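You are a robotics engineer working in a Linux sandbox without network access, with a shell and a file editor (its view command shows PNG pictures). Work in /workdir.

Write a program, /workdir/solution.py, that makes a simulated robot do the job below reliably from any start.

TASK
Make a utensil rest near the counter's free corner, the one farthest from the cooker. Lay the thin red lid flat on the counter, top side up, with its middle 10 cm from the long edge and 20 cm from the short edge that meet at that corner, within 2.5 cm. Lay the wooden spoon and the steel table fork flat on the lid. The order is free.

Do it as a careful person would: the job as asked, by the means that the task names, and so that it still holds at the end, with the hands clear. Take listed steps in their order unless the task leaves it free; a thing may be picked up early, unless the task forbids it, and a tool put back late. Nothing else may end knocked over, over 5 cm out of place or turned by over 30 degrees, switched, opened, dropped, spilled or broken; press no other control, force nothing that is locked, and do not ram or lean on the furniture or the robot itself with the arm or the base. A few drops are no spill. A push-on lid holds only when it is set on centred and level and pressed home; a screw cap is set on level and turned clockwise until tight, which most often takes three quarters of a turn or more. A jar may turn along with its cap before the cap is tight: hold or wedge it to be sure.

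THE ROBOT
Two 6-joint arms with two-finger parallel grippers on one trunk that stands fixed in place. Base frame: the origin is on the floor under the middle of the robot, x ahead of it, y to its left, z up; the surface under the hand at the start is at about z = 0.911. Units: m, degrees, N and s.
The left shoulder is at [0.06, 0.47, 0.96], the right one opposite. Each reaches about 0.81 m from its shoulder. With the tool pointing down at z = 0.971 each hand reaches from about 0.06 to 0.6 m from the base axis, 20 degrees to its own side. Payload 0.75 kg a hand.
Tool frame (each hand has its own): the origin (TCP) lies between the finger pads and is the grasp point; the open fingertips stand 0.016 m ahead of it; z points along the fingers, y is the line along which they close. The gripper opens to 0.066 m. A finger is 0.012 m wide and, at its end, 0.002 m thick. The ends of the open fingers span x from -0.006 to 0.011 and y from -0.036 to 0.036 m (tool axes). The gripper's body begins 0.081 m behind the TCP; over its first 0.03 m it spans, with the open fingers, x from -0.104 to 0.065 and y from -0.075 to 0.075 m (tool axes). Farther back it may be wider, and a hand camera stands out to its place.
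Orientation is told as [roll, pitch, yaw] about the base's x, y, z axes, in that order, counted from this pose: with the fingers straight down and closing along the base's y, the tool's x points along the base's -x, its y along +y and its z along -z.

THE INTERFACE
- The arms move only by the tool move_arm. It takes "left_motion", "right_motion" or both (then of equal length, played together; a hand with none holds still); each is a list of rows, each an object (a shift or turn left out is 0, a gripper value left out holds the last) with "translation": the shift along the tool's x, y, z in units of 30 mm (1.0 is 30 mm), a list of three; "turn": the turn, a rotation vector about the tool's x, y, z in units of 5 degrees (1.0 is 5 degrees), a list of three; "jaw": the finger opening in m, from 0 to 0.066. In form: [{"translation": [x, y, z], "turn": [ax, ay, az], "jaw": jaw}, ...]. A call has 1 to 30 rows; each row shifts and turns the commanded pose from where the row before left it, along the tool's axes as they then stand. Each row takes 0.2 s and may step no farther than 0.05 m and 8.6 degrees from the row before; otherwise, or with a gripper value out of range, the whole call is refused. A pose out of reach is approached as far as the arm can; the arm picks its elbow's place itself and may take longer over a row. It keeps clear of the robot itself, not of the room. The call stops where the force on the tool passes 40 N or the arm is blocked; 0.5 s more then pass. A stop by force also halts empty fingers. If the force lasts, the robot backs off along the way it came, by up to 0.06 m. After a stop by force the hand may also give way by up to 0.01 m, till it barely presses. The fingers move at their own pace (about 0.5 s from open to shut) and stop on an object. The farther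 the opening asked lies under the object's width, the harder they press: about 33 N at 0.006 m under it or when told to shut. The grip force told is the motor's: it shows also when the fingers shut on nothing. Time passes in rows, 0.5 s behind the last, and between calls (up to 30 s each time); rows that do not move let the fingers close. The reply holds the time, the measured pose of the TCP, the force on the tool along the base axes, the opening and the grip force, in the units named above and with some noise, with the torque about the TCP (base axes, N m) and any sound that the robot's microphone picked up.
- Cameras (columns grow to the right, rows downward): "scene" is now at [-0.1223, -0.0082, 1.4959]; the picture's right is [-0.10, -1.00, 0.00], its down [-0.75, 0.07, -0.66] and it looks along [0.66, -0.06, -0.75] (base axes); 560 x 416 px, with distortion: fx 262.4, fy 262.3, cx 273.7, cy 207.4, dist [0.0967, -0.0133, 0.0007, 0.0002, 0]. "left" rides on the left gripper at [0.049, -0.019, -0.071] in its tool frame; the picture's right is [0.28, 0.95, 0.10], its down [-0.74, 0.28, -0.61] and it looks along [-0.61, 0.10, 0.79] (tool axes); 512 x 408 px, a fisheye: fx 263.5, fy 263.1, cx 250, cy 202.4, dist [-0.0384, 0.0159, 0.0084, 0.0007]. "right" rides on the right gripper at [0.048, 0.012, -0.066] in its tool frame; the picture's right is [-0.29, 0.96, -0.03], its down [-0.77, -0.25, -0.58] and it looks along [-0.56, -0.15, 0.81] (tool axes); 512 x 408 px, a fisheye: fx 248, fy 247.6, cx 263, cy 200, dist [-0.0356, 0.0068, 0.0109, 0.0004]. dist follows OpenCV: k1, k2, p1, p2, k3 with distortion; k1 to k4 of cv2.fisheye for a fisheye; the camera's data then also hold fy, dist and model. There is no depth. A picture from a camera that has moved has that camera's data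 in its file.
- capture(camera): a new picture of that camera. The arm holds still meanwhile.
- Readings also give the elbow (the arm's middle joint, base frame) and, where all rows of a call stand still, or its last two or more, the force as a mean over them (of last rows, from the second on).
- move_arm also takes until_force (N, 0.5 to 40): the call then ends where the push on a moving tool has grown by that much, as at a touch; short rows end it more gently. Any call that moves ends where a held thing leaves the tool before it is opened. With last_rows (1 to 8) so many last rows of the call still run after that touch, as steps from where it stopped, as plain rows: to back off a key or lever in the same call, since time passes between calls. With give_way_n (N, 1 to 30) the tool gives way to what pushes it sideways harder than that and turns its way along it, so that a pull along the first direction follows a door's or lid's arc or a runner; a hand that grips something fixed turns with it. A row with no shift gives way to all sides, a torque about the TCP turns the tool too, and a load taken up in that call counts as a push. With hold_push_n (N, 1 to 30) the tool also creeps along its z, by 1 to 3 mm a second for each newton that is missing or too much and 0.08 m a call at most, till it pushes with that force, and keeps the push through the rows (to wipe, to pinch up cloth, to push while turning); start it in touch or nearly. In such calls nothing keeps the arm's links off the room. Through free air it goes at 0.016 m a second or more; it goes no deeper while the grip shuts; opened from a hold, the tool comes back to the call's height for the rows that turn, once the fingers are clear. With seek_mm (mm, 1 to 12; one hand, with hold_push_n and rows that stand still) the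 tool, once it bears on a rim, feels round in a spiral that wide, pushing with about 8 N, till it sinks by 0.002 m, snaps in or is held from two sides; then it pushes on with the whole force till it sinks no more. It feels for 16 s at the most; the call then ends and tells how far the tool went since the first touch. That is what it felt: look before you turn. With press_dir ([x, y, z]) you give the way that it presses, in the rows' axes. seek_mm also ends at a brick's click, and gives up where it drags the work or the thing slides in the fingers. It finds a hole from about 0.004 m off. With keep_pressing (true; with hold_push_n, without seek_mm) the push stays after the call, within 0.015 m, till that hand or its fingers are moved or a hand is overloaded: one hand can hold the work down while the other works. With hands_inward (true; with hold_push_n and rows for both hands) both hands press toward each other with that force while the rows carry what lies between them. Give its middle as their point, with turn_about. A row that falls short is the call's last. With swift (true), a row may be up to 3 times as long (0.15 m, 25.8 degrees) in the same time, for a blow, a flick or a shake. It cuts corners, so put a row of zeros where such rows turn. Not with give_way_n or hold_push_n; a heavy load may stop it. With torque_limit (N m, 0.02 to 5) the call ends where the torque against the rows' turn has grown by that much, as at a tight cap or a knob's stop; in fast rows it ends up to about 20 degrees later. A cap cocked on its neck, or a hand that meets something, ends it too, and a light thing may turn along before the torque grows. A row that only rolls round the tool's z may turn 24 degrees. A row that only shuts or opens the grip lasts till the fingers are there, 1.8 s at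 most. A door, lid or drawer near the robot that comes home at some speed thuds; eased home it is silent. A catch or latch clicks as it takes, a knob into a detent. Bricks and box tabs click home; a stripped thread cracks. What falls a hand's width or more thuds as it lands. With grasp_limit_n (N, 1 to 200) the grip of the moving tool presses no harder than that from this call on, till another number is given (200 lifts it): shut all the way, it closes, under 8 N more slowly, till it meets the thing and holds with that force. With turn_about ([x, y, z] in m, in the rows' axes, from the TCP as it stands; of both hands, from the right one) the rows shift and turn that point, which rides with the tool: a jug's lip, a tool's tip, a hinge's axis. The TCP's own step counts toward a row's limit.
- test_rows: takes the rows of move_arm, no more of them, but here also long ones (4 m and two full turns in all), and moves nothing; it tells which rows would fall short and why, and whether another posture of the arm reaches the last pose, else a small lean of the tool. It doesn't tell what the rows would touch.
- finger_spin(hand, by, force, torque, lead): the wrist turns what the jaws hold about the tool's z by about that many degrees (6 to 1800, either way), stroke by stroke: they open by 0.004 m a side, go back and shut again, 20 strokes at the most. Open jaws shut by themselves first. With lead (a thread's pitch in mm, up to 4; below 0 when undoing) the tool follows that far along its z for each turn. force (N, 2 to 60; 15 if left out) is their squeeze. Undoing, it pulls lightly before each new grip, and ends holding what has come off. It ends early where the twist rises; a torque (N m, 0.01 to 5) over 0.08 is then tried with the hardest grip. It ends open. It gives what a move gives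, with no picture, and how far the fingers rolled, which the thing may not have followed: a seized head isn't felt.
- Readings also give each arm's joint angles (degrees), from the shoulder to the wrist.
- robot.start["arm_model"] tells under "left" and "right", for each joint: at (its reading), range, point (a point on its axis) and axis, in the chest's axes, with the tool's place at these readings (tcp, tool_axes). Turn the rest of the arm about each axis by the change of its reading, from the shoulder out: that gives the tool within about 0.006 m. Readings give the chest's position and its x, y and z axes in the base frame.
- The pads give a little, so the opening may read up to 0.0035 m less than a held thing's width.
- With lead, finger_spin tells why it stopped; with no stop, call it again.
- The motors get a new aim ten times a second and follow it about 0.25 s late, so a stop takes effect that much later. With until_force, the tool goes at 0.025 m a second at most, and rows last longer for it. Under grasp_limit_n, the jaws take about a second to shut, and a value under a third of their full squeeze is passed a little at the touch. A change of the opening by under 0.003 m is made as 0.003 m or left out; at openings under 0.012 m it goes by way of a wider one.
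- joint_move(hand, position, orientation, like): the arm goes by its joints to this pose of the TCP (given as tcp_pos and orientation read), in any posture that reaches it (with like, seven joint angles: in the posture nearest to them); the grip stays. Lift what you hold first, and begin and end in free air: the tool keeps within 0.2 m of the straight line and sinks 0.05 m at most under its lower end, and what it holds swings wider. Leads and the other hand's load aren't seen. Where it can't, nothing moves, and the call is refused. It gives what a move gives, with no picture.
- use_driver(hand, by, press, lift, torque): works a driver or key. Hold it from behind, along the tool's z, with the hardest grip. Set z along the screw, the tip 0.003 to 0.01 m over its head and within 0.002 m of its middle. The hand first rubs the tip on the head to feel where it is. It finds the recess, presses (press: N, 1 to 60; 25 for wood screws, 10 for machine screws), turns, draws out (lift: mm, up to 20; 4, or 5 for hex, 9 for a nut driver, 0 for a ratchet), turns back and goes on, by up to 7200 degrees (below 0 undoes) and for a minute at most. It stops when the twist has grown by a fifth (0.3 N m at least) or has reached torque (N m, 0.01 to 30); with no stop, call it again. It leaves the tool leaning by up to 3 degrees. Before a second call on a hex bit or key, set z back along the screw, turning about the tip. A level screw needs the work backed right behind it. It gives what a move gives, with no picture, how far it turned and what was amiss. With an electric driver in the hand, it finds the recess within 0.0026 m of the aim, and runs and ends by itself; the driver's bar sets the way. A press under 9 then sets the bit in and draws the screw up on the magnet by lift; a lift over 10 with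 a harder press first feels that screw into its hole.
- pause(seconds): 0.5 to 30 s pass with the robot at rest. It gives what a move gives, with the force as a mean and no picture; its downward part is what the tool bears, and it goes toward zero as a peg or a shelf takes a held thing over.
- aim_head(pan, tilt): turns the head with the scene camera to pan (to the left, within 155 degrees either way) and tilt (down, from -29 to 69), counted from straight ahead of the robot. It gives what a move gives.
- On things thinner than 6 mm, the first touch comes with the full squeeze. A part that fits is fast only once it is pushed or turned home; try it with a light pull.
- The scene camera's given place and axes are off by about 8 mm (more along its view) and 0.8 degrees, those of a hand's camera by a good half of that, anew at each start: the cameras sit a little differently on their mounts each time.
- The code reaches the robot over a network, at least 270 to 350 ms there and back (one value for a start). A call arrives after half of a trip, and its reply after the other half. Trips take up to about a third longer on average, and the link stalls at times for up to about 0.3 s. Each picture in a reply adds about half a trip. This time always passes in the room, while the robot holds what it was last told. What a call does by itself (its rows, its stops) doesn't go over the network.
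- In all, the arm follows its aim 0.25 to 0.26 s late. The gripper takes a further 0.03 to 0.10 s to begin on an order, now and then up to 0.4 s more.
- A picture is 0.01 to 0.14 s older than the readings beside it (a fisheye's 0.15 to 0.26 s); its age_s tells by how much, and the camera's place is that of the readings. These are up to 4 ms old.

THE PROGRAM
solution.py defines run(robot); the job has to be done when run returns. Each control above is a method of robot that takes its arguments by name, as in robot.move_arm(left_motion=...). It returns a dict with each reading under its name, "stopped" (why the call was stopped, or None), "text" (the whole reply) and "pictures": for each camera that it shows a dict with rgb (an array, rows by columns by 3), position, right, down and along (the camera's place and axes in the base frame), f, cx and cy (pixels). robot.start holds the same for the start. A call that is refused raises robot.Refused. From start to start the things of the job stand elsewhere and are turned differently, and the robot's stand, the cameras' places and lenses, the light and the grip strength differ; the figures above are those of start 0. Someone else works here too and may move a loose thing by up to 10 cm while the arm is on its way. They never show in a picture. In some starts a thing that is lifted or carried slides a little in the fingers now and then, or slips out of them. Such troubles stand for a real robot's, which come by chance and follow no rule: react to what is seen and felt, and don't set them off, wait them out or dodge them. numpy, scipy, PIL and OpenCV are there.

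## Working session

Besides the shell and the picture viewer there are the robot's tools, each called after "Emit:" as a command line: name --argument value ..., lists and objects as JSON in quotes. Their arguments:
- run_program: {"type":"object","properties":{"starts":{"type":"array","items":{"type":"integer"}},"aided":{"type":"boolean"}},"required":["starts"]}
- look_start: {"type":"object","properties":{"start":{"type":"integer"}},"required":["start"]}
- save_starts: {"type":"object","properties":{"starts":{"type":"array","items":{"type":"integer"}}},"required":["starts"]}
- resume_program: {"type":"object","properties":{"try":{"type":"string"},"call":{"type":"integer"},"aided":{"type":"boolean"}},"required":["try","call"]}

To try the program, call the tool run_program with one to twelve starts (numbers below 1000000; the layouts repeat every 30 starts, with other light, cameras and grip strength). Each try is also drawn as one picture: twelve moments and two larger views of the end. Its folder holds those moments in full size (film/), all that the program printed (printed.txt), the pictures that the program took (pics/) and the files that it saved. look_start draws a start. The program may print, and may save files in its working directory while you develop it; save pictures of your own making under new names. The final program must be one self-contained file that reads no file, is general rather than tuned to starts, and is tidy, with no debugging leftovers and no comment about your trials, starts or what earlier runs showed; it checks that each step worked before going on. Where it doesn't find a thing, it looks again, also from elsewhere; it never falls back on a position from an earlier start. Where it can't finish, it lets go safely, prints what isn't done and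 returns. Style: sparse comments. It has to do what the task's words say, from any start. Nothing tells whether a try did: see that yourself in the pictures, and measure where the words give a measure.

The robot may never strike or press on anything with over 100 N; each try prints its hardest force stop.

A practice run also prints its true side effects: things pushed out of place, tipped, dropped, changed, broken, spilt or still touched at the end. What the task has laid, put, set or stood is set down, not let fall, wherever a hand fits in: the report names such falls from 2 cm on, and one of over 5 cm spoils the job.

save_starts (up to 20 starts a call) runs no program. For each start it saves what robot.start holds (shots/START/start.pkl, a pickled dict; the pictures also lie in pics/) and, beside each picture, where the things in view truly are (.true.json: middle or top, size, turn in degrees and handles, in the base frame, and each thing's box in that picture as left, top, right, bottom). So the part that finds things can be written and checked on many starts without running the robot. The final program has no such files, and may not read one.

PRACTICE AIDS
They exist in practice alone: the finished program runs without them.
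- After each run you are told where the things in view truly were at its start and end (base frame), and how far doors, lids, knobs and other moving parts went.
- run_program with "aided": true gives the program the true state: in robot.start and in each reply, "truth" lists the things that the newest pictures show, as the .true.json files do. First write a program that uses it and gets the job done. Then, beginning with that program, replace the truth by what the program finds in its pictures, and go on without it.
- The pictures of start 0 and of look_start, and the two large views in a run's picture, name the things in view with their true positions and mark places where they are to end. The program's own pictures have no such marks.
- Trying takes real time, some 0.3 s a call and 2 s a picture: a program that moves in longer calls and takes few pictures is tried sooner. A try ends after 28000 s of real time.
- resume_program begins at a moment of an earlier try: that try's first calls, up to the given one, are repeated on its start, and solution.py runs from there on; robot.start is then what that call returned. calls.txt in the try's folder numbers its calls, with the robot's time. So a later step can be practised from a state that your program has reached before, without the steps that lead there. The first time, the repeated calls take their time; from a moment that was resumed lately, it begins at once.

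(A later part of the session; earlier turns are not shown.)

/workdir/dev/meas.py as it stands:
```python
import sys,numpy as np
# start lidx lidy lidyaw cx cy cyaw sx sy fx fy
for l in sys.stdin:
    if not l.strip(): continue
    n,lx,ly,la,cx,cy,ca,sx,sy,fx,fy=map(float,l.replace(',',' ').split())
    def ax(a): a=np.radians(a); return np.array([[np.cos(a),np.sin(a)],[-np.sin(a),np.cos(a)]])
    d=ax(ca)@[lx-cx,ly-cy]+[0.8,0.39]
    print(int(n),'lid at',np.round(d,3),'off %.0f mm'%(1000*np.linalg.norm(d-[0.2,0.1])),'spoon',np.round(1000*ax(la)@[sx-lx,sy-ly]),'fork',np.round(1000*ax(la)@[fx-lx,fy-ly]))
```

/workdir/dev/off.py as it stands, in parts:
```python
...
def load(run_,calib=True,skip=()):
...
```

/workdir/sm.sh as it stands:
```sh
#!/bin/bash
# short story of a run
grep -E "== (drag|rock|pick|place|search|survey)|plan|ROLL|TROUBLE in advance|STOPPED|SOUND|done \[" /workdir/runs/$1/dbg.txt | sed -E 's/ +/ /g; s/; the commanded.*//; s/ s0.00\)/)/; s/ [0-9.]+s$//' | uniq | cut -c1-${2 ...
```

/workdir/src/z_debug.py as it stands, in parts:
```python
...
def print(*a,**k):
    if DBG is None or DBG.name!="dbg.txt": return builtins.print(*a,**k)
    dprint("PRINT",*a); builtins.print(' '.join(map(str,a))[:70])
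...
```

Emit:
run_program --starts '[1032,1033,1034,1035,1036,1037,1038,1039,1040,1041,1042,1043]' --aided false

```text
start 1032: the program ran to its end; ended at 194 s after 78 calls; force stops 0; side effects: none; picture: runs/047_start1032/film.png
truly, at the start (base frame, m): lid middle [0.348, -0.108, 0.93], turned -90.0 degrees; wooden spoon middle [0.57, 0.012, 0.92], turned -13.0 degrees; fork middle [0.602, 0.308, 0.923], turned 138.0 degrees; pepper mill head middle [0.499, -0.435, 1.055], turned to 0.0 degrees (shut 0.0, open 360.0)
truly, at the end (base frame, m): lid middle [0.411, 0.197, 0.93], turned -93.0 degrees; laminate counter top [0.663, -0.423, 0.912], turned -94.0 degrees; wooden spoon middle [0.433, 0.233, 0.946], turned -93.0 degrees; fork middle [0.391, 0.179, 0.947], turned 86.0 degrees
truly, parts that move: pepper mill head turns from 0 (shut) to 360 (open) degrees: 0 at the start, 0 to 0 on the way, 0 at the end
The spoon and the fork lie on the lid near the corner.
calls 79 t 194

start 1033: the program ran to its end; ended at 213 s after 93 calls; force stops 0; side effects: none; picture: runs/047_start1033/film.png
truly, at the start (base frame, m): lid middle [0.338, -0.08, 0.93], turned -91.0 degrees; wooden spoon middle [0.607, 0.281, 0.919], turned -41.0 degrees; fork middle [0.496, 0.167, 0.922], turned 96.0 degrees; potato masher middle [0.554, -0.191, 0.941], turned 127.0 degrees
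truly, at the end (base frame, m): lid middle [0.398, 0.217, 0.93], turned -91.0 degrees; laminate counter top [0.678, -0.385, 0.911], turned -91.0 degrees; wooden spoon middle [0.419, 0.254, 0.945], turned -91.0 degrees; fork middle [0.38, 0.195, 0.946], turned 88.0 degrees
truly, parts that move: pepper mill head turns from 0 (shut) to 360 (open) degrees: 0 at the start, 0 to 0 on the way, 0 at the end
the fork has moved
The spoon and the fork lie on the lid near the corner.
calls 94 t 212

start 1034: the program ran to its end; ended at 207 s after 89 calls; force stops 0; side effects: none; picture: runs/047_start1034/film.png
truly, at the start (base frame, m): lid middle [0.378, 0.073, 0.93], turned -91.0 degrees; laminate counter top [0.647, -0.14, 0.911], turned -95.0 degrees; wooden spoon middle [0.513, 0.134, 0.919], turned 93.0 degrees; fork middle [0.655, 0.347, 0.922], turned -3.0 degrees; pepper mill head middle [0.498, -0.258, 1.054], turned to 0.0 degrees (shut 0.0, open 360.0); pepper mill middle [0.498, -0.258, 0.971], turned -84.0 degrees; salt shaker middle [0.588, -0.354, 0.955], turned -127.0 degrees; peeled avocado half middle [0.673, -0.568, 0.931]
truly, at the end (base frame, m): lid middle [0.417, 0.485, 0.93], turned -96.0 degrees; laminate counter top [0.647, -0.14, 0.911], turned -95.0 degrees; wooden spoon middle [0.434, 0.449, 0.945], turned 84.0 degrees; fork middle [0.391, 0.46, 0.946], turned 84.0 degrees
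truly, parts that move: pepper mill head turns from 0 (shut) to 360 (open) degrees: 0 at the start, 0 to 0 on the way, 0 at the end
the left arm stopped: stopped in row 8 (left hand): the held thing lef
The spoon and the fork lie on the lid near the corner.
calls 90 t 207

start 1035: the program ran to its end; ended at 329 s after 121 calls; force stops 0; side effects: none; picture: runs/047_start1035/film.png
truly, at the start (base frame, m): lid middle [0.413, -0.25, 0.926], turned -46.0 degrees; wooden spoon middle [0.558, -0.092, 0.915], turned -8.0 degrees; fork middle [0.486, 0.066, 0.918], turned -170.0 degrees
truly, at the end (base frame, m): lid middle [0.423, 0.224, 0.926], turned -87.0 degrees; laminate counter top [0.701, -0.381, 0.907], turned -90.0 degrees; wooden spoon middle [0.445, 0.19, 0.941], turned 93.0 degrees; fork middle [0.401, 0.245, 0.942], turned -87.0 degrees
truly, parts that move: pepper mill head turns from 0 (shut) to 360 (open) degrees: 0 at the start, 0 to 0 on the way, 0 at the end
The spoon and the fork lie on the lid near the corner.
calls 122 t 328

start 1036: the program ran to its end; ended at 313 s after 116 calls; force stops 0; side effects: none; picture: runs/047_start1036/film.png
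truly, at the start (base frame, m): lid middle [0.363, -0.24, 0.919], turned -63.0 degrees; laminate counter top [0.637, -0.439, 0.9], turned -92.0 degrees; wooden spoon middle [0.567, -0.158, 0.908], turned -10.0 degrees; fork middle [0.584, 0.114, 0.912], turned -36.0 degrees; pepper mill head middle [0.54, -0.511, 1.043], turned to 0.0 degrees (shut 0.0, open 360.0); potato masher middle [0.594, -0.366, 0.93], turned 98.0 degrees; pepper mill middle [0.54, -0.511, 0.96], turned -127.0 degrees
truly, at the end (base frame, m): lid middle [0.373, 0.162, 0.919], turned -93.0 degrees; laminate counter top [0.637, -0.439, 0.9], turned -92.0 degrees; wooden spoon middle [0.393, 0.126, 0.934], turned 88.0 degrees; fork middle [0.355, 0.188, 0.936], turned -94.0 degrees
truly, parts that move: pepper mill head turns from 0 (shut) to 360 (open) degrees: 0 at the start, 0 to 0 on the way, 0 at the end
The spoon and the fork lie on the lid near the corner.
calls 117 t 313

start 1037: the program ran to its end; ended at 197 s after 84 calls; force stops 0; side effects: none; picture: runs/047_start1037/film.png
truly, at the start (base frame, m): lid middle [0.363, -0.014, 0.925], turned -94.0 degrees; laminate counter top [0.66, -0.321, 0.907], turned -93.0 degrees; wooden spoon middle [0.605, 0.103, 0.915], turned 149.0 degrees; fork middle [0.711, 0.352, 0.918], turned 55.0 degrees; pepper mill head middle [0.486, -0.332, 1.05], turned to 0.0 degrees (shut 0.0, open 360.0); pepper mill middle [0.486, -0.332, 0.966], turned -119.0 degrees; salt shaker middle [0.515, -0.417, 0.951], turned -46.0 degrees; potato masher middle [0.564, -0.179, 0.937], turned 84.0 degrees
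truly, at the end (base frame, m): lid middle [0.4, 0.293, 0.925], turned -93.0 degrees; laminate counter top [0.66, -0.321, 0.907], turned -93.0 degrees; wooden spoon middle [0.422, 0.326, 0.94], turned -93.0 degrees; fork middle [0.38, 0.268, 0.942], turned 86.0 degrees
truly, parts that move: pepper mill head turns from 0 (shut) to 360 (open) degrees: 0 at the start, 0 to 0 on the way, 0 at the end
The spoon and the fork lie on the lid near the corner.
calls 85 t 197

start 1038: the program ran to its end; ended at 402 s after 150 calls; force stops 0; side effects: none; picture: runs/047_start1038/film.png
truly, at the start (base frame, m): lid middle [0.451, -0.189, 0.937], turned -85.0 degrees; wooden spoon middle [0.519, 0.028, 0.926], turned 176.0 degrees; fork middle [0.566, 0.167, 0.928], turned 16.0 degrees
truly, at the end (base frame, m): lid middle [0.402, 0.207, 0.937], turned -85.0 degrees; laminate counter top [0.755, -0.355, 0.918], turned -84.0 degrees; wooden spoon middle [0.418, 0.25, 0.952], turned -85.0 degrees; fork middle [0.384, 0.185, 0.953], turned 95.0 degrees
truly, parts that move: pepper mill head turns from 0 (shut) to 360 (open) degrees: 0 at the start, 0 to 0 on the way, 0 at the end
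the left arm stopped: stopped in row 7 (left hand): the held thing lef
the left arm stopped: stopped in row 8 (left hand): the held thing lef
The spoon and the fork lie on the lid near the corner.
calls 151 t 402

start 1039: the program ran to its end; ended at 198 s after 81 calls; force stops 0; side effects: none; picture: runs/047_start1039/film.png
truly, at the start (base frame, m): lid middle [0.371, -0.705, 0.934], turned -37.0 degrees; laminate counter top [0.662, -0.921, 0.915], turned -88.0 degrees; wooden spoon middle [0.583, -0.523, 0.923], turned -138.0 degrees; fork middle [0.616, -0.281, 0.927], turned -10.0 degrees
truly, at the end (base frame, m): lid middle [0.35, -0.332, 0.934], turned -87.0 degrees; laminate counter top [0.662, -0.921, 0.915], turned -88.0 degrees; wooden spoon middle [0.373, -0.367, 0.949], turned 92.0 degrees; fork middle [0.331, -0.31, 0.951], turned -87.0 degrees
truly, parts that move: pepper mill head turns from 0 (shut) to 360 (open) degrees: 0 at the start, 0 to 0 on the way, 0 at the end
the spoon has moved
The spoon and the fork lie on the lid near the corner.
calls 82 t 198

start 1040: the program ran to its end; ended at 202 s after 85 calls; force stops 0; side effects: none; picture: runs/047_start1040/film.png
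truly, at the start (base frame, m): lid middle [0.357, -0.144, 0.934], turned -90.0 degrees; laminate counter top [0.648, -0.307, 0.915], turned -90.0 degrees; wooden spoon middle [0.469, -0.019, 0.923], turned 180.0 degrees; fork middle [0.63, 0.125, 0.926], turned 28.0 degrees
truly, at the end (base frame, m): lid middle [0.353, 0.289, 0.934], turned -90.0 degrees; laminate counter top [0.648, -0.307, 0.915], turned -90.0 degrees; wooden spoon middle [0.371, 0.33, 0.949], turned -90.0 degrees; fork middle [0.332, 0.27, 0.95], turned 87.0 degrees
truly, parts that move: pepper mill head turns from 0 (shut) to 360 (open) degrees: 0 at the start, 0 to 0 on the way, 0 at the end
The spoon and the fork lie on the lid near the corner.
calls 86 t 202

start 1041: the program ran to its end; ended at 266 s after 107 calls; force stops 0; side effects: none; picture: runs/047_start1041/film.png
truly, at the start (base frame, m): lid middle [0.4, -0.263, 0.934], turned -37.0 degrees; laminate counter top [0.629, -0.58, 0.916], turned -91.0 degrees; wooden spoon middle [0.679, 0.038, 0.924], turned 100.0 degrees; fork middle [0.496, -0.037, 0.927], turned -64.0 degrees; potato masher middle [0.639, -0.413, 0.946], turned 116.0 degrees
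truly, at the end (base frame, m): lid middle [0.353, 0.021, 0.934], turned -93.0 degrees; laminate counter top [0.629, -0.58, 0.916], turned -91.0 degrees; wooden spoon middle [0.371, -0.019, 0.95], turned 86.0 degrees; fork middle [0.337, 0.052, 0.951], turned -94.0 degrees
truly, parts that move: pepper mill head turns from 0 (shut) to 360 (open) degrees: 0 at the start, 0 to 0 on the way, 0 at the end
The spoon and the fork lie on the lid near the corner.
calls 108 t 266

start 1042: the program ran to its end; ended at 254 s after 110 calls; force stops 0; side effects: none; picture: runs/047_start1042/film.png
truly, at the start (base frame, m): lid middle [0.382, -0.119, 0.932], turned -97.0 degrees; laminate counter top [0.68, -0.283, 0.914], turned -91.0 degrees; wooden spoon middle [0.571, 0.138, 0.921], turned -156.0 degrees; fork middle [0.649, 0.309, 0.925], turned -117.0 degrees
truly, at the end (base frame, m): lid middle [0.399, 0.321, 0.932], turned -90.0 degrees; laminate counter top [0.68, -0.283, 0.914], turned -91.0 degrees; wooden spoon middle [0.419, 0.281, 0.947], turned 88.0 degrees; fork middle [0.381, 0.343, 0.949], turned -91.0 degrees
truly, parts that move: pepper mill head turns from 0 (shut) to 360 (open) degrees: 0 at the start, 0 to 0 on the way, 0 at the end
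the left arm stopped: stopped in row 1 (left hand): the held thing lef
The spoon and the fork lie on the lid near the corner.
calls 111 t 254

start 1043: the program ran to its end; ended at 248 s after 106 calls; force stops 0; side effects: none; picture: runs/047_start1043/film.png
truly, at the start (base frame, m): lid middle [0.403, -0.142, 0.937], turned -95.0 degrees; laminate counter top [0.689, -0.322, 0.918], turned -90.0 degrees; wooden spoon middle [0.472, 0.058, 0.926], turned 151.0 degrees; fork middle [0.548, 0.169, 0.929], turned -23.0 degrees
truly, at the end (base frame, m): lid middle [0.39, 0.274, 0.937], turned -87.0 degrees; laminate counter top [0.689, -0.322, 0.918], turned -90.0 degrees; wooden spoon middle [0.414, 0.237, 0.952], turned 92.0 degrees; fork middle [0.37, 0.298, 0.953], turned -88.0 degrees
truly, parts that move: pepper mill head turns from 0 (shut) to 360 (open) degrees: 0 at the start, 0 to 0 on the way, 0 at the end
the fork has moved
the fork is not where it was
The spoon and the fork lie on the lid near the corner.
calls 107 t 248
```

```bash
cd /workdir && python3 dev/meas.py <<'E'
1032 0.411 0.197 -93 0.663 -0.423 -94 0.433 0.233 0.391 0.179
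1033 0.398 0.217 -91 0.678 -0.385 -91 0.419 0.254 0.38 0.195
1034 0.417 0.485 -96 0.647 -0.14 -95 0.434 0.449 0.391 0.46
1035 0.423 0.224 -87 0.701 -0.381 -90 0.445 0.19 0.401 0.245
1036 0.373 0.162 -93 0.637 -0.439 -92 0.393 0.126 0.355 0.188
1037 0.4 0.293 -93 0.66 -0.321 -93 0.422 0.326 0.38 0.268
1038 0.402 0.207 -85 0.755 -0.355 -84 0.418 0.25 0.384 0.185
1039 0.35 -0.332 -87 0.662 -0.921 -88 0.373 -0.367 0.331 -0.31
1040 0.353 0.289 -90 0.648 -0.307 -90 0.371 0.33 0.332 0.27
1041 0.353 0.021 -93 0.629 -0.58 -91 0.371 -0.019 0.337 0.052
1042 0.399 0.321 -90 0.68 -0.283 -91 0.419 0.281 0.381 0.343
1043 0.39 0.274 -87 0.689 -0.322 -90 0.414 0.237 0.37 0.298
E
grep -h SOUND runs/047*/dbg.txt | head; ./sm.sh 047_start1043 | head -20
```

```text
1032 lid at [0.199 0.095] off 5 mm spoon [-37.  20.] fork [ 19. -19.]
1033 lid at [0.203 0.1  ] off 3 mm spoon [-37.  20.] fork [ 22. -18.]
1034 lid at [0.197 0.106] off 7 mm spoon [34. 21.] fork [ 28. -23.]
1035 lid at [0.195 0.112] off 13 mm spoon [35. 20.] fork [-22. -21.]
1036 lid at [0.209 0.105] off 10 mm spoon [35. 22.] fork [-25. -19.]
1037 lid at [0.2   0.098] off 2 mm spoon [-34.  20.] fork [ 26. -19.]
1038 lid at [0.204 0.098] off 5 mm spoon [-41.  20.] fork [ 20. -20.]
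1039 lid at [0.2   0.099] off 1 mm spoon [36. 21.] fork [-23. -18.]
1040 lid at [0.204 0.095] off 6 mm spoon [-41.  18.] fork [ 19. -21.]
1041 lid at [0.204 0.104] off 5 mm spoon [39. 20.] fork [-30. -18.]
1042 lid at [0.201 0.099] off 2 mm spoon [40. 20.] fork [-22. -18.]
1043 lid at [0.204 0.091] off 10 mm spoon [38. 22.] fork [-25. -19.]
[0] == search lid
[0] == survey
[8] == search spoon
[8] == search fork
 plan lid [] 1 lay lid:l 4.2 [25 42°] -> (0.401,0.294,89° l0.0)
 done [] lid at [0.5974 0.0988]
 plan lid [] 1 lay lid:l 4.4 [25 42°] -> (0.404,0.270,89° l0.0)
 plan lid [] 1 lay lid:l 4.6 [45 42°] -> (0.404,0.270,89° l0.0)
[21] == pick left lid 
[28] == place left lid 
 done [] lid at [0.1969 0.1138]
 plan lid [] 1 lay lid:l 0.0 [0 0°] -> (0.404,0.270,89° l0.0)
[36] == pick left lid 
[43] == place left lid 
 done ['lid'] lid at [0.2012 0.0944]
 plan fork [] 1 lay fork:l 0.3 [-22 12°] -> (0.379,0.290,-88° l0.025)
[52] == pick left fork 
 TROUBLE in advance the fork has moved
 plan fork [] 1 lay fork:l 0.3 [-22 12°] -> (0.379,0.290,-88° l0.025)
 done ['lid'] lid at [0.2012 0.0941]
```

Emit:
run_program --starts '[1044,1045,1046,1047,1048,1049,1050,1051,1053,1054,1055,1056]' --aided false

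```text
start 1044: the program ran to its end; ended at 167 s after 73 calls; force stops 0; side effects: none; picture: runs/048_start1044/film.png
truly, at the start (base frame, m): lid middle [0.41, 0.187, 0.936], turned -100.0 degrees; laminate counter top [0.684, 0.049, 0.917], turned -95.0 degrees; wooden spoon middle [0.453, 0.341, 0.925], turned 161.0 degrees; fork middle [0.69, 0.542, 0.928], turned -23.0 degrees; sponge middle [0.576, -0.624, 0.934]; pepper mill head middle [0.573, -0.172, 1.06], turned to 0.0 degrees (shut 0.0, open 360.0); pepper mill middle [0.573, -0.172, 0.977], turned -123.0 degrees
truly, at the end (base frame, m): lid middle [0.453, 0.671, 0.936], turned -95.0 degrees; laminate counter top [0.684, 0.049, 0.917], turned -95.0 degrees; wooden spoon middle [0.471, 0.634, 0.951], turned 84.0 degrees; fork middle [0.438, 0.698, 0.952], turned -95.0 degrees; olive oil bottle middle [0.396, -1.09, 1.061], turned 175.0 degrees
truly, parts that move: pepper mill head turns from 0 (shut) to 360 (open) degrees: 0 at the start, 0 to 0 on the way, 0 at the end
The spoon and the fork lie on the lid near the corner.
calls 74 t 166

start 1045: the program ran to its end; ended at 220 s after 94 calls; force stops 0; side effects: none; picture: runs/048_start1045/film.png
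truly, at the start (base frame, m): lid middle [0.404, 0.057, 0.934], turned -100.0 degrees; laminate counter top [0.668, -0.224, 0.916], turned -95.0 degrees; wooden spoon middle [0.579, 0.199, 0.923], turned -106.0 degrees; fork middle [0.729, 0.442, 0.926], turned -43.0 degrees; salt shaker middle [0.557, -0.388, 0.96], turned -135.0 degrees; pepper mill head middle [0.588, -0.295, 1.059], turned to 0.0 degrees (shut 0.0, open 360.0); pepper mill middle [0.588, -0.295, 0.975], turned -116.0 degrees
truly, at the end (base frame, m): lid middle [0.428, 0.4, 0.934], turned -92.0 degrees; laminate counter top [0.668, -0.224, 0.916], turned -95.0 degrees; wooden spoon middle [0.449, 0.443, 0.949], turned -92.0 degrees; fork middle [0.413, 0.419, 0.95], turned -94.0 degrees
truly, parts that move: pepper mill head turns from 0 (shut) to 360 (open) degrees: 0 at the start, 0 to 0 on the way, 0 at the end
The spoon and the fork lie on the lid near the corner.
calls 95 t 220

start 1046: the program ran to its end; ended at 235 s after 100 calls; force stops 0; side effects: none; picture: runs/048_start1046/film.png
truly, at the start (base frame, m): lid middle [0.363, -0.016, 0.922], turned -92.0 degrees; laminate counter top [0.643, -0.178, 0.903], turned -96.0 degrees; wooden spoon middle [0.597, 0.185, 0.911], turned 20.0 degrees; fork middle [0.57, 0.379, 0.914], turned 75.0 degrees; salt shaker middle [0.5, -0.38, 0.947], turned -115.0 degrees; pepper mill head middle [0.531, -0.286, 1.046], turned to 0.0 degrees (shut 0.0, open 360.0); pepper mill middle [0.531, -0.286, 0.963], turned -124.0 degrees; peeled avocado half middle [0.663, -0.606, 0.923]; peeled avocado half middle [0.704, -0.543, 0.923]; peeled avocado half middle [0.711, -0.582, 0.943]; potato masher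 middle [0.586, -0.178, 0.933], turned 123.0 degrees; avocado chunk middle [0.705, -0.625, 0.93]; tomato piece middle [0.725, -0.625, 0.947]; tomato piece middle [0.718, -0.649, 0.947]; tomato piece middle [0.734, -0.612, 0.948]; clear food tub middle [0.731, -0.609, 0.939], turned -96.0 degrees
truly, at the end (base frame, m): lid middle [0.412, 0.448, 0.922], turned -96.0 degrees; laminate counter top [0.643, -0.178, 0.903], turned -96.0 degrees; wooden spoon middle [0.438, 0.483, 0.937], turned -97.0 degrees; fork middle [0.39, 0.428, 0.938], turned 84.0 degrees
truly, parts that move: pepper mill head turns from 0 (shut) to 360 (open) degrees: 0 at the start, 0 to 0 on the way, 0 at the end; citrus press lever turns from 143 (shut) to 0 (open) degrees: -0 at the start, -0 to -0 on the way, -0 at the end
the spoon has moved
the left arm stopped: stopped in row 6 (left hand): the held thing lef
The spoon and the fork lie on the lid near the corner.
calls 101 t 234

start 1047: the program ran to its end; ended at 275 s after 110 calls; force stops 0; side effects: none; picture: runs/048_start1047/film.png
truly, at the start (base frame, m): lid middle [0.331, -0.036, 0.93], turned -109.0 degrees; wooden spoon middle [0.484, 0.091, 0.92], turned -14.0 degrees; fork middle [0.688, 0.318, 0.922], turned 70.0 degrees; pepper mill head middle [0.499, -0.388, 1.055], turned to 0.0 degrees (shut 0.0, open 360.0); potato masher middle [0.629, -0.186, 0.942], turned 113.0 degrees
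truly, at the end (base frame, m): lid middle [0.395, 0.264, 0.93], turned -95.0 degrees; laminate counter top [0.627, -0.365, 0.912], turned -96.0 degrees; wooden spoon middle [0.419, 0.307, 0.945], turned -95.0 degrees; fork middle [0.377, 0.246, 0.946], turned 86.0 degrees
truly, parts that move: pepper mill head turns from 0 (shut) to 360 (open) degrees: 0 at the start, 0 to 0 on the way, 0 at the end
the left arm stopped: stopped in row 12 (left hand): the held thing le
The spoon and the fork lie on the lid near the corner.
calls 111 t 274

start 1048: the program ran to its end; ended at 316 s after 119 calls; force stops 0; side effects: none; picture: runs/048_start1048/film.png
truly, at the start (base frame, m): lid middle [0.46, -0.203, 0.924], turned -95.0 degrees; laminate counter top [0.755, -0.356, 0.905], turned -89.0 degrees; wooden spoon middle [0.692, 0.117, 0.913], turned -41.0 degrees; fork middle [0.568, 0.012, 0.916], turned -160.0 degrees
truly, at the end (base frame, m): lid middle [0.456, 0.239, 0.924], turned -81.0 degrees; laminate counter top [0.755, -0.356, 0.905], turned -89.0 degrees; wooden spoon middle [0.473, 0.281, 0.939], turned -82.0 degrees; fork middle [0.435, 0.252, 0.941], turned -81.0 degrees
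truly, parts that move: pepper mill head turns from 0 (shut) to 360 (open) degrees: 0 at the start, 0 to 0 on the way, 0 at the end
The spoon and the fork lie on the lid near the corner.
calls 120 t 316

start 1049: the program ran to its end; ended at 212 s after 84 calls; force stops 0; side effects: none; picture: runs/048_start1049/film.png
truly, at the start (base frame, m): lid middle [0.364, -0.049, 0.934], turned -86.0 degrees; laminate counter top [0.656, -0.218, 0.915], turned -90.0 degrees; wooden spoon middle [0.406, 0.168, 0.923], turned -35.0 degrees; fork middle [0.655, 0.382, 0.925], turned 68.0 degrees; pepper mill head middle [0.532, -0.363, 1.058], turned to 0.0 degrees (shut 0.0, open 360.0); pepper mill middle [0.532, -0.363, 0.975], turned -95.0 degrees; salt shaker middle [0.567, -0.475, 0.959], turned -48.0 degrees
truly, at the end (base frame, m): lid middle [0.378, 0.384, 0.934], turned -93.0 degrees; laminate counter top [0.656, -0.218, 0.915], turned -90.0 degrees; wooden spoon middle [0.401, 0.422, 0.949], turned -94.0 degrees; fork middle [0.357, 0.364, 0.95], turned 87.0 degrees
truly, parts that move: pepper mill head turns from 0 (shut) to 360 (open) degrees: 0 at the start, 0 to 0 on the way, 0 at the end
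The spoon and the fork lie on the lid near the corner.
calls 85 t 212

start 1050: the program ran to its end; ended at 268 s after 104 calls; force stops 0; side effects: none; picture: runs/048_start1050/film.png
truly, at the start (base frame, m): lid middle [0.414, -0.203, 0.929], turned -86.0 degrees; laminate counter top [0.715, -0.423, 0.911], turned -85.0 degrees; wooden spoon middle [0.516, -0.101, 0.919], turned -74.0 degrees; fork middle [0.515, 0.205, 0.922], turned 66.0 degrees; pepper mill head middle [0.594, -0.477, 1.054], turned to 0.0 degrees (shut 0.0, open 360.0); pepper mill middle [0.594, -0.477, 0.97], turned -69.0 degrees; salt shaker middle [0.676, -0.607, 0.955], turned -91.0 degrees
truly, at the end (base frame, m): lid middle [0.383, 0.142, 0.929], turned -87.0 degrees; laminate counter top [0.715, -0.423, 0.911], turned -85.0 degrees; wooden spoon middle [0.403, 0.173, 0.945], turned -87.0 degrees; fork middle [0.367, 0.122, 0.946], turned 93.0 degrees
truly, parts that move: pepper mill head turns from 0 (shut) to 360 (open) degrees: 0 at the start, 0 to 0 on the way, 0 at the end
the right arm stopped: stopped in row 4 (right hand): the held thing l
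The spoon and the fork lie on the lid near the corner.
calls 105 t 268

start 1051: the program ran to its end; ended at 325 s after 131 calls; force stops 0; side effects: none; picture: runs/048_start1051/film.png
truly, at the start (base frame, m): lid middle [0.415, -0.2, 0.923], turned -58.0 degrees; wooden spoon middle [0.432, 0.041, 0.912], turned -155.0 degrees; fork middle [0.637, 0.182, 0.915], turned -149.0 degrees
truly, at the end (base frame, m): lid middle [0.36, 0.229, 0.923], turned -85.0 degrees; laminate counter top [0.709, -0.342, 0.904], turned -85.0 degrees; wooden spoon middle [0.378, 0.273, 0.938], turned -86.0 degrees; fork middle [0.338, 0.247, 0.939], turned -86.0 degrees
truly, parts that move: pepper mill head turns from 0 (shut) to 360 (open) degrees: 0 at the start, 0 to 0 on the way, 0 at the end; citrus press lever turns from 143 (shut) to 0 (open) degrees: -0 at the start, -0 to -0 on the way, -0 at the end
The spoon and the fork lie on the lid near the corner.
calls 132 t 325

start 1053: the program ran to its end; ended at 240 s after 96 calls; force stops 0; side effects: none; picture: runs/048_start1053/film.png
truly, at the start (base frame, m): lid middle [0.356, -0.777, 0.928], turned -91.0 degrees; laminate counter top [0.58, -1.079, 0.91], turned -93.0 degrees; wooden spoon middle [0.537, -0.601, 0.917], turned 94.0 degrees; fork middle [0.663, -0.439, 0.921], turned 71.0 degrees
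truly, at the end (base frame, m): lid middle [0.32, -0.465, 0.928], turned -93.0 degrees; laminate counter top [0.58, -1.079, 0.91], turned -93.0 degrees; wooden spoon middle [0.339, -0.5, 0.943], turned 87.0 degrees; fork middle [0.298, -0.493, 0.945], turned 87.0 degrees
truly, parts that move: pepper mill head turns from 0 (shut) to 360 (open) degrees: 0 at the start, 0 to 0 on the way, 0 at the end
The spoon and the fork lie on the lid near the corner.
calls 97 t 239

start 1054: the program ran to its end; ended at 302 s after 124 calls; force stops 0; side effects: none; picture: runs/048_start1054/film.png
truly, at the start (base frame, m): lid middle [0.349, -0.166, 0.928], turned -87.0 degrees; laminate counter top [0.706, -0.449, 0.909], turned -87.0 degrees; wooden spoon middle [0.605, 0.006, 0.917], turned -120.0 degrees; fork middle [0.661, 0.243, 0.92], turned -133.0 degrees; pepper mill head middle [0.556, -0.439, 1.052], turned to 0.0 degrees (shut 0.0, open 360.0)
truly, at the end (base frame, m): lid middle [0.394, 0.136, 0.928], turned -89.0 degrees; laminate counter top [0.706, -0.449, 0.909], turned -87.0 degrees; wooden spoon middle [0.412, 0.097, 0.943], turned 92.0 degrees; fork middle [0.373, 0.158, 0.944], turned -88.0 degrees
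truly, parts that move: pepper mill head turns from 0 (shut) to 360 (open) degrees: 0 at the start, 0 to 0 on the way, 0 at the end
The spoon and the fork lie on the lid near the corner.
calls 125 t 302

start 1055: the program ran to its end; ended at 234 s after 96 calls; force stops 0; side effects: none; picture: runs/048_start1055/film.png
truly, at the start (base frame, m): lid middle [0.347, -0.075, 0.925], turned -85.0 degrees; wooden spoon middle [0.51, 0.146, 0.914], turned 66.0 degrees; fork middle [0.621, 0.292, 0.917], turned -92.0 degrees; pepper mill head middle [0.528, -0.327, 1.049], turned to 0.0 degrees (shut 0.0, open 360.0); pepper mill middle [0.528, -0.327, 0.966], turned -53.0 degrees; potato masher middle [0.611, -0.175, 0.936], turned 141.0 degrees
truly, at the end (base frame, m): lid middle [0.375, 0.216, 0.925], turned -88.0 degrees; wooden spoon middle [0.397, 0.18, 0.94], turned 93.0 degrees; fork middle [0.356, 0.244, 0.941], turned -89.0 degrees
truly, parts that move: pepper mill head turns from 0 (shut) to 360 (open) degrees: 0 at the start, 0 to 0 on the way, 0 at the end
The spoon and the fork lie on the lid near the corner.
calls 97 t 234

start 1056: the program ran to its end; ended at 269 s after 107 calls; force stops 0; side effects: none; picture: runs/048_start1056/film.png
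truly, at the start (base frame, m): lid middle [0.448, -0.097, 0.93], turned -121.0 degrees; laminate counter top [0.745, -0.365, 0.912], turned -84.0 degrees; wooden spoon middle [0.596, 0.103, 0.919], turned 99.0 degrees; fork middle [0.672, 0.269, 0.922], turned -73.0 degrees
truly, at the end (base frame, m): lid middle [0.394, 0.195, 0.93], turned -86.0 degrees; laminate counter top [0.745, -0.365, 0.912], turned -84.0 degrees; wooden spoon middle [0.413, 0.156, 0.945], turned 93.0 degrees; fork middle [0.37, 0.224, 0.946], turned -84.0 degrees
truly, parts that move: pepper mill head turns from 0 (shut) to 360 (open) degrees: 0 at the start, 0 to 0 on the way, 0 at the end; citrus press lever turns from 143 (shut) to 0 (open) degrees: -0 at the start, -0 to -0 on the way, -0 at the end
the fork has moved
The spoon and the fork lie on the lid near the corner.
calls 108 t 269
```

```bash
cd /workdir && C5=$(python3 - <<'E'
import json,glob
for n in (5,35,215,245,275,305):
    for f in glob.glob(f'/workdir/shots/{n}/**/*.true.json',recursive=True):
        d=json.load(open(f)); d=d if isinstance(d,list) else d.get('things',d)
        for t in d:
            if t['name']=='laminate counter': print(t['top'][0],t['top'][1],t['yaw']); raise SystemExit
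E
); python3 dev/meas.py <<E
1044 0.453 0.671 -95 0.684 0.049 -95 0.471 0.634 0.438 0.698
1045 0.428 0.4 -92 0.668 -0.224 -95 0.449 0.443 0.413 0.419
1046 0.412 0.448 -96 0.643 -0.178 -96 0.438 0.483 0.39 0.428
1047 0.395 0.264 -95 0.627 -0.365 -96 0.419 0.307 0.377 0.246
1048 0.456 0.239 -81 0.755 -0.356 -89 0.473 0.281 0.435 0.252
1049 0.378 0.384 -93 0.656 -0.218 -90 0.401 0.422 0.357 0.364
1050 0.383 0.142 -87 0.715 -0.423 -85 0.403 0.173 0.367 0.122
1051 0.36 0.229 -85 0.709 -0.342 -85 0.378 0.273 0.338 0.247
1053 0.32 -0.465 -93 0.58 -1.079 -93 0.339 -0.5 0.298 -0.493
1054 0.394 0.136 -89 0.706 -0.449 -87 0.412 0.097 0.373 0.158
1055 0.375 0.216 -88 $C5 0.397 0.18 0.356 0.244
1056 0.394 0.195 -86 0.745 -0.365 -84 0.413 0.156 0.37 0.224
E
grep -h SOUND runs/048*/dbg.txt | head; grep -h "STOPPED" runs/04[78]*/dbg.txt | cut -c1-220; for r in runs/04[78]*; do echo -n "${r:14} $(grep ROLL $r/dbg.txt | awk '{print $3}' | tr '\n' ' ')| "; done
```

```text
1044 lid at [0.2   0.106] off 6 mm spoon [35. 21.] fork [-26. -17.]
1045 lid at [0.199 0.097] off 4 mm spoon [-44.  19.] fork [-18. -16.]
1046 lid at [0.202 0.095] off 5 mm spoon [-38.  22.] fork [ 22. -20.]
1047 lid at [0.199 0.094] off 7 mm spoon [-45.  20.] fork [ 20. -16.]
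1048 lid at [0.2   0.101] off 1 mm spoon [-39.  23.] fork [-16. -19.]
1049 lid at [0.198 0.112] off 12 mm spoon [-39.  21.] fork [ 21. -20.]
1050 lid at [0.208 0.109] off 12 mm spoon [-30.  22.] fork [ 19. -17.]
1051 lid at [0.201 0.092] off 8 mm spoon [-42.  22.] fork [-20. -20.]
1053 lid at [0.2   0.098] off 2 mm spoon [34. 21.] fork [ 29. -21.]
1054 lid at [0.199 0.109] off 9 mm spoon [39. 17.] fork [-22. -21.]
1055 lid at [0.199 0.105] off 5 mm spoon [37. 21.] fork [-29. -18.]
1056 lid at [0.206 0.099] off 6 mm spoon [40. 16.] fork [-31. -22.]
[29] STOPPED stopped in row 8 (left hand): the held thing left the tool; the commanded pose is now the measured one
[55] STOPPED stopped in row 7 (left hand): the held thing left the tool; the commanded pose is now the measured one
[96] STOPPED stopped in row 8 (left hand): the held thing left the tool; the commanded pose is now the measured one
[73] STOPPED stopped in row 1 (left hand): the held thing left the tool; the commanded pose is now the measured one
[74] STOPPED stopped in row 6 (left hand): the held thing left the tool; the commanded pose is now the measured one
[84] STOPPED stopped in row 12 (left hand): the held thing left the tool; the commanded pose is now the measured one
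[38] STOPPED stopped in row 4 (right hand): the held thing left the tool; the commanded pose is now the measured one
1032 0.9 | 1033 0.1 | 1034 0.3 | 1035 2.2 | 1036 -14.3 -16.3 0.4 | 1037 -1.4 | 1038 -13.5 0.1 | 1039 0.2 | 1040 -2.0 | 1041 0.3 | 1042 -17.1 -0.9 | 1043 0.3 | 1044 1.3 | 1045 -13.9 -0.7 | 1046 0.6 | 1047 1.1 | 1048 -1.3 | 1049 1.4 | 1050 0.1 | 1051 -13.1 0.3 | 1053 -0.1 | 1054 -15.1 0.6 | 1055 -15.6 -0.2 | 1056 -14.5 -0.1 | 
```

View /workdir/runs/048_start1047/film.png

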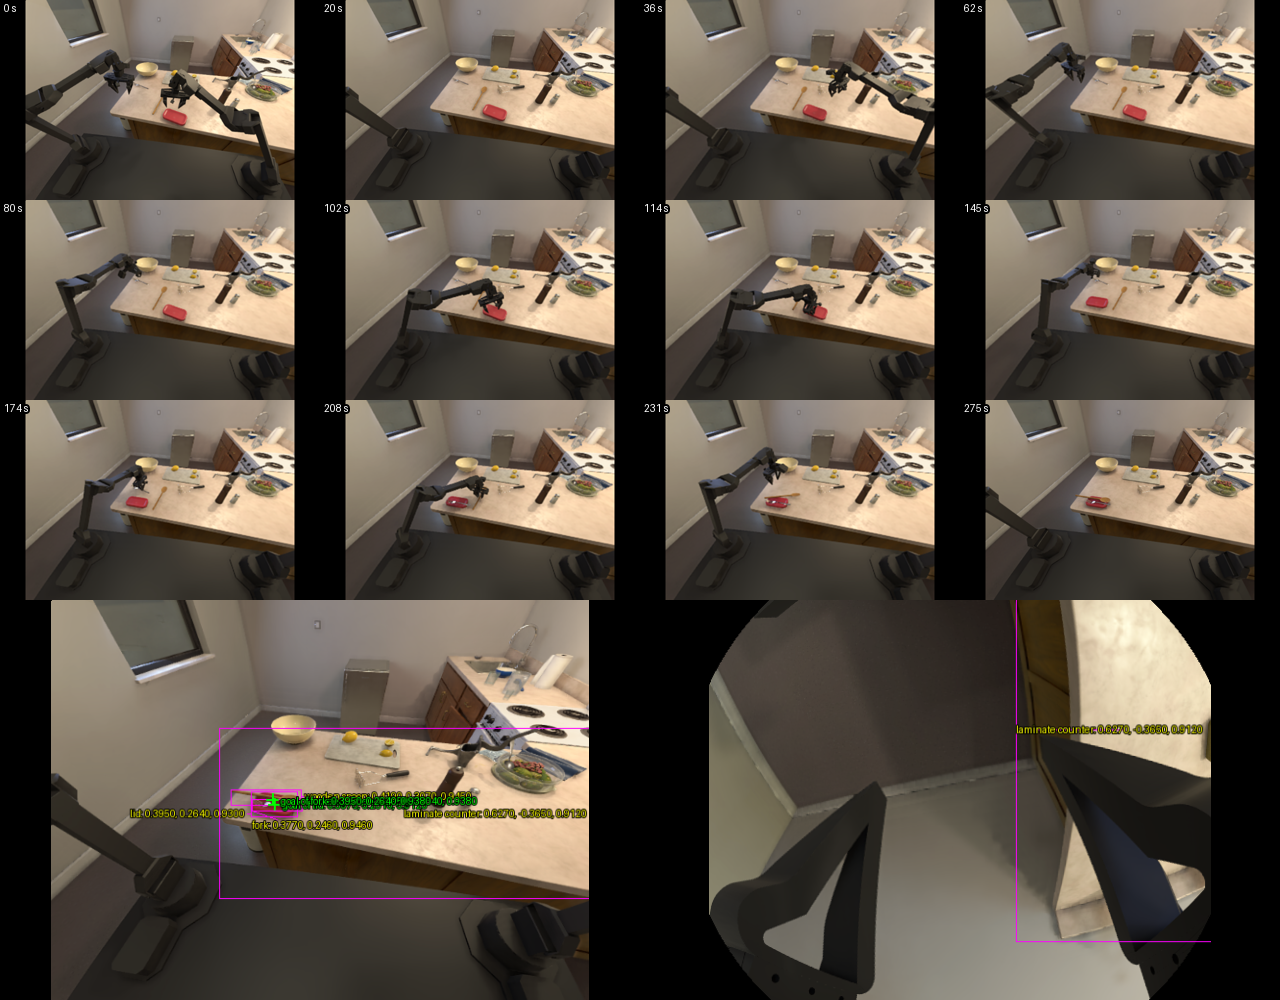

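```bash
cd /workdir && ./build.sh src/a_core.py src/b_view.py src/c_find.py src/d_plan.py src/e_job.py && awk 'length>120' solution.py; grep -nE "open\(|truth|pickle|debug|dprint|TODO|print\(" solution.py; grep -nE "^\s*# " solution.py | grep -v -- "-----" | cut -c1-150; python3 - <<'E'
import ast,re,collections
s=open('/workdir/solution.py').read(); t=ast.parse(s)
names=collections.Counter(re.findall(r'[A-Za-z_]\w*',s))
defs=[n.name for n in ast.walk(t) if isinstance(n,(ast.FunctionDef,ast.ClassDef))]
loads={n.attr for n in ast.walk(t) if isinstance(n,ast.Attribute) and isinstance(n.ctx,ast.Load)}|{n.id for n in ast.walk(t) if isinstance(n,ast.Name) and isinstance(n.ctx,ast.Load)}
stores={n.attr for n in ast.walk(t) if isinstance(n,ast.Attribute) and isinstance(n.ctx,ast.Store)}|{n.id for n in ast.walk(t) if isinstance(n,ast.Name) and isinstance(n.ctx,ast.Store)}
print('unused defs',[d for d in defs if d not in loads and d!='__init__'],'unused stores',stores-loads)
E
cp solution.py dev/final_v1.py
```

```text
1491 solution.py
803:    def footprint(cls, shape, spot):
813:            heights = np.maximum(heights, self.footprint(shape, spot) * top)
1480:            print(trouble)
1491:    print('Not in place: ' + ', '.join(left) if left else 'The spoon and the fork lie on the lid near the corner.')
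597:        # Glare from the window cools the colours of the worktop and of what lies on it.
605:        # Against an overexposed worktop shadows look warm too, though less so than the wood beside them.
614:            # Thin tines take on the colour of what lies under them.
721:        # The evidence ends a little inside the outline, which alone reads as a roll away from the camera.
738:            # The borders of shadows are soft.
750:        # Of two lines close together, the outer one is the foot of the worktop's side.
857:# Where a fingertip comes down on either side of the spoon's bowl to tip it level.
860:# How the fingertips can draw a thing nearer: they press into a hollow, hook behind a handle or pinch its end.
1010:# Places on the lid. The fork lies level within the rim; the spoon does when its bowl bears on the rim.
1011:# The roll keeps the bowl from rocking over to the side on which it would stay askew.
1012:# Rests are the points that bear (along the utensil) and how far each may be from the lid's middle line.
1282:            # A lid that rocks on a utensil gives no hold.
1366:            # Pressing beside its middle would tip the lid.
unused defs [] unused stores {'_'}
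```

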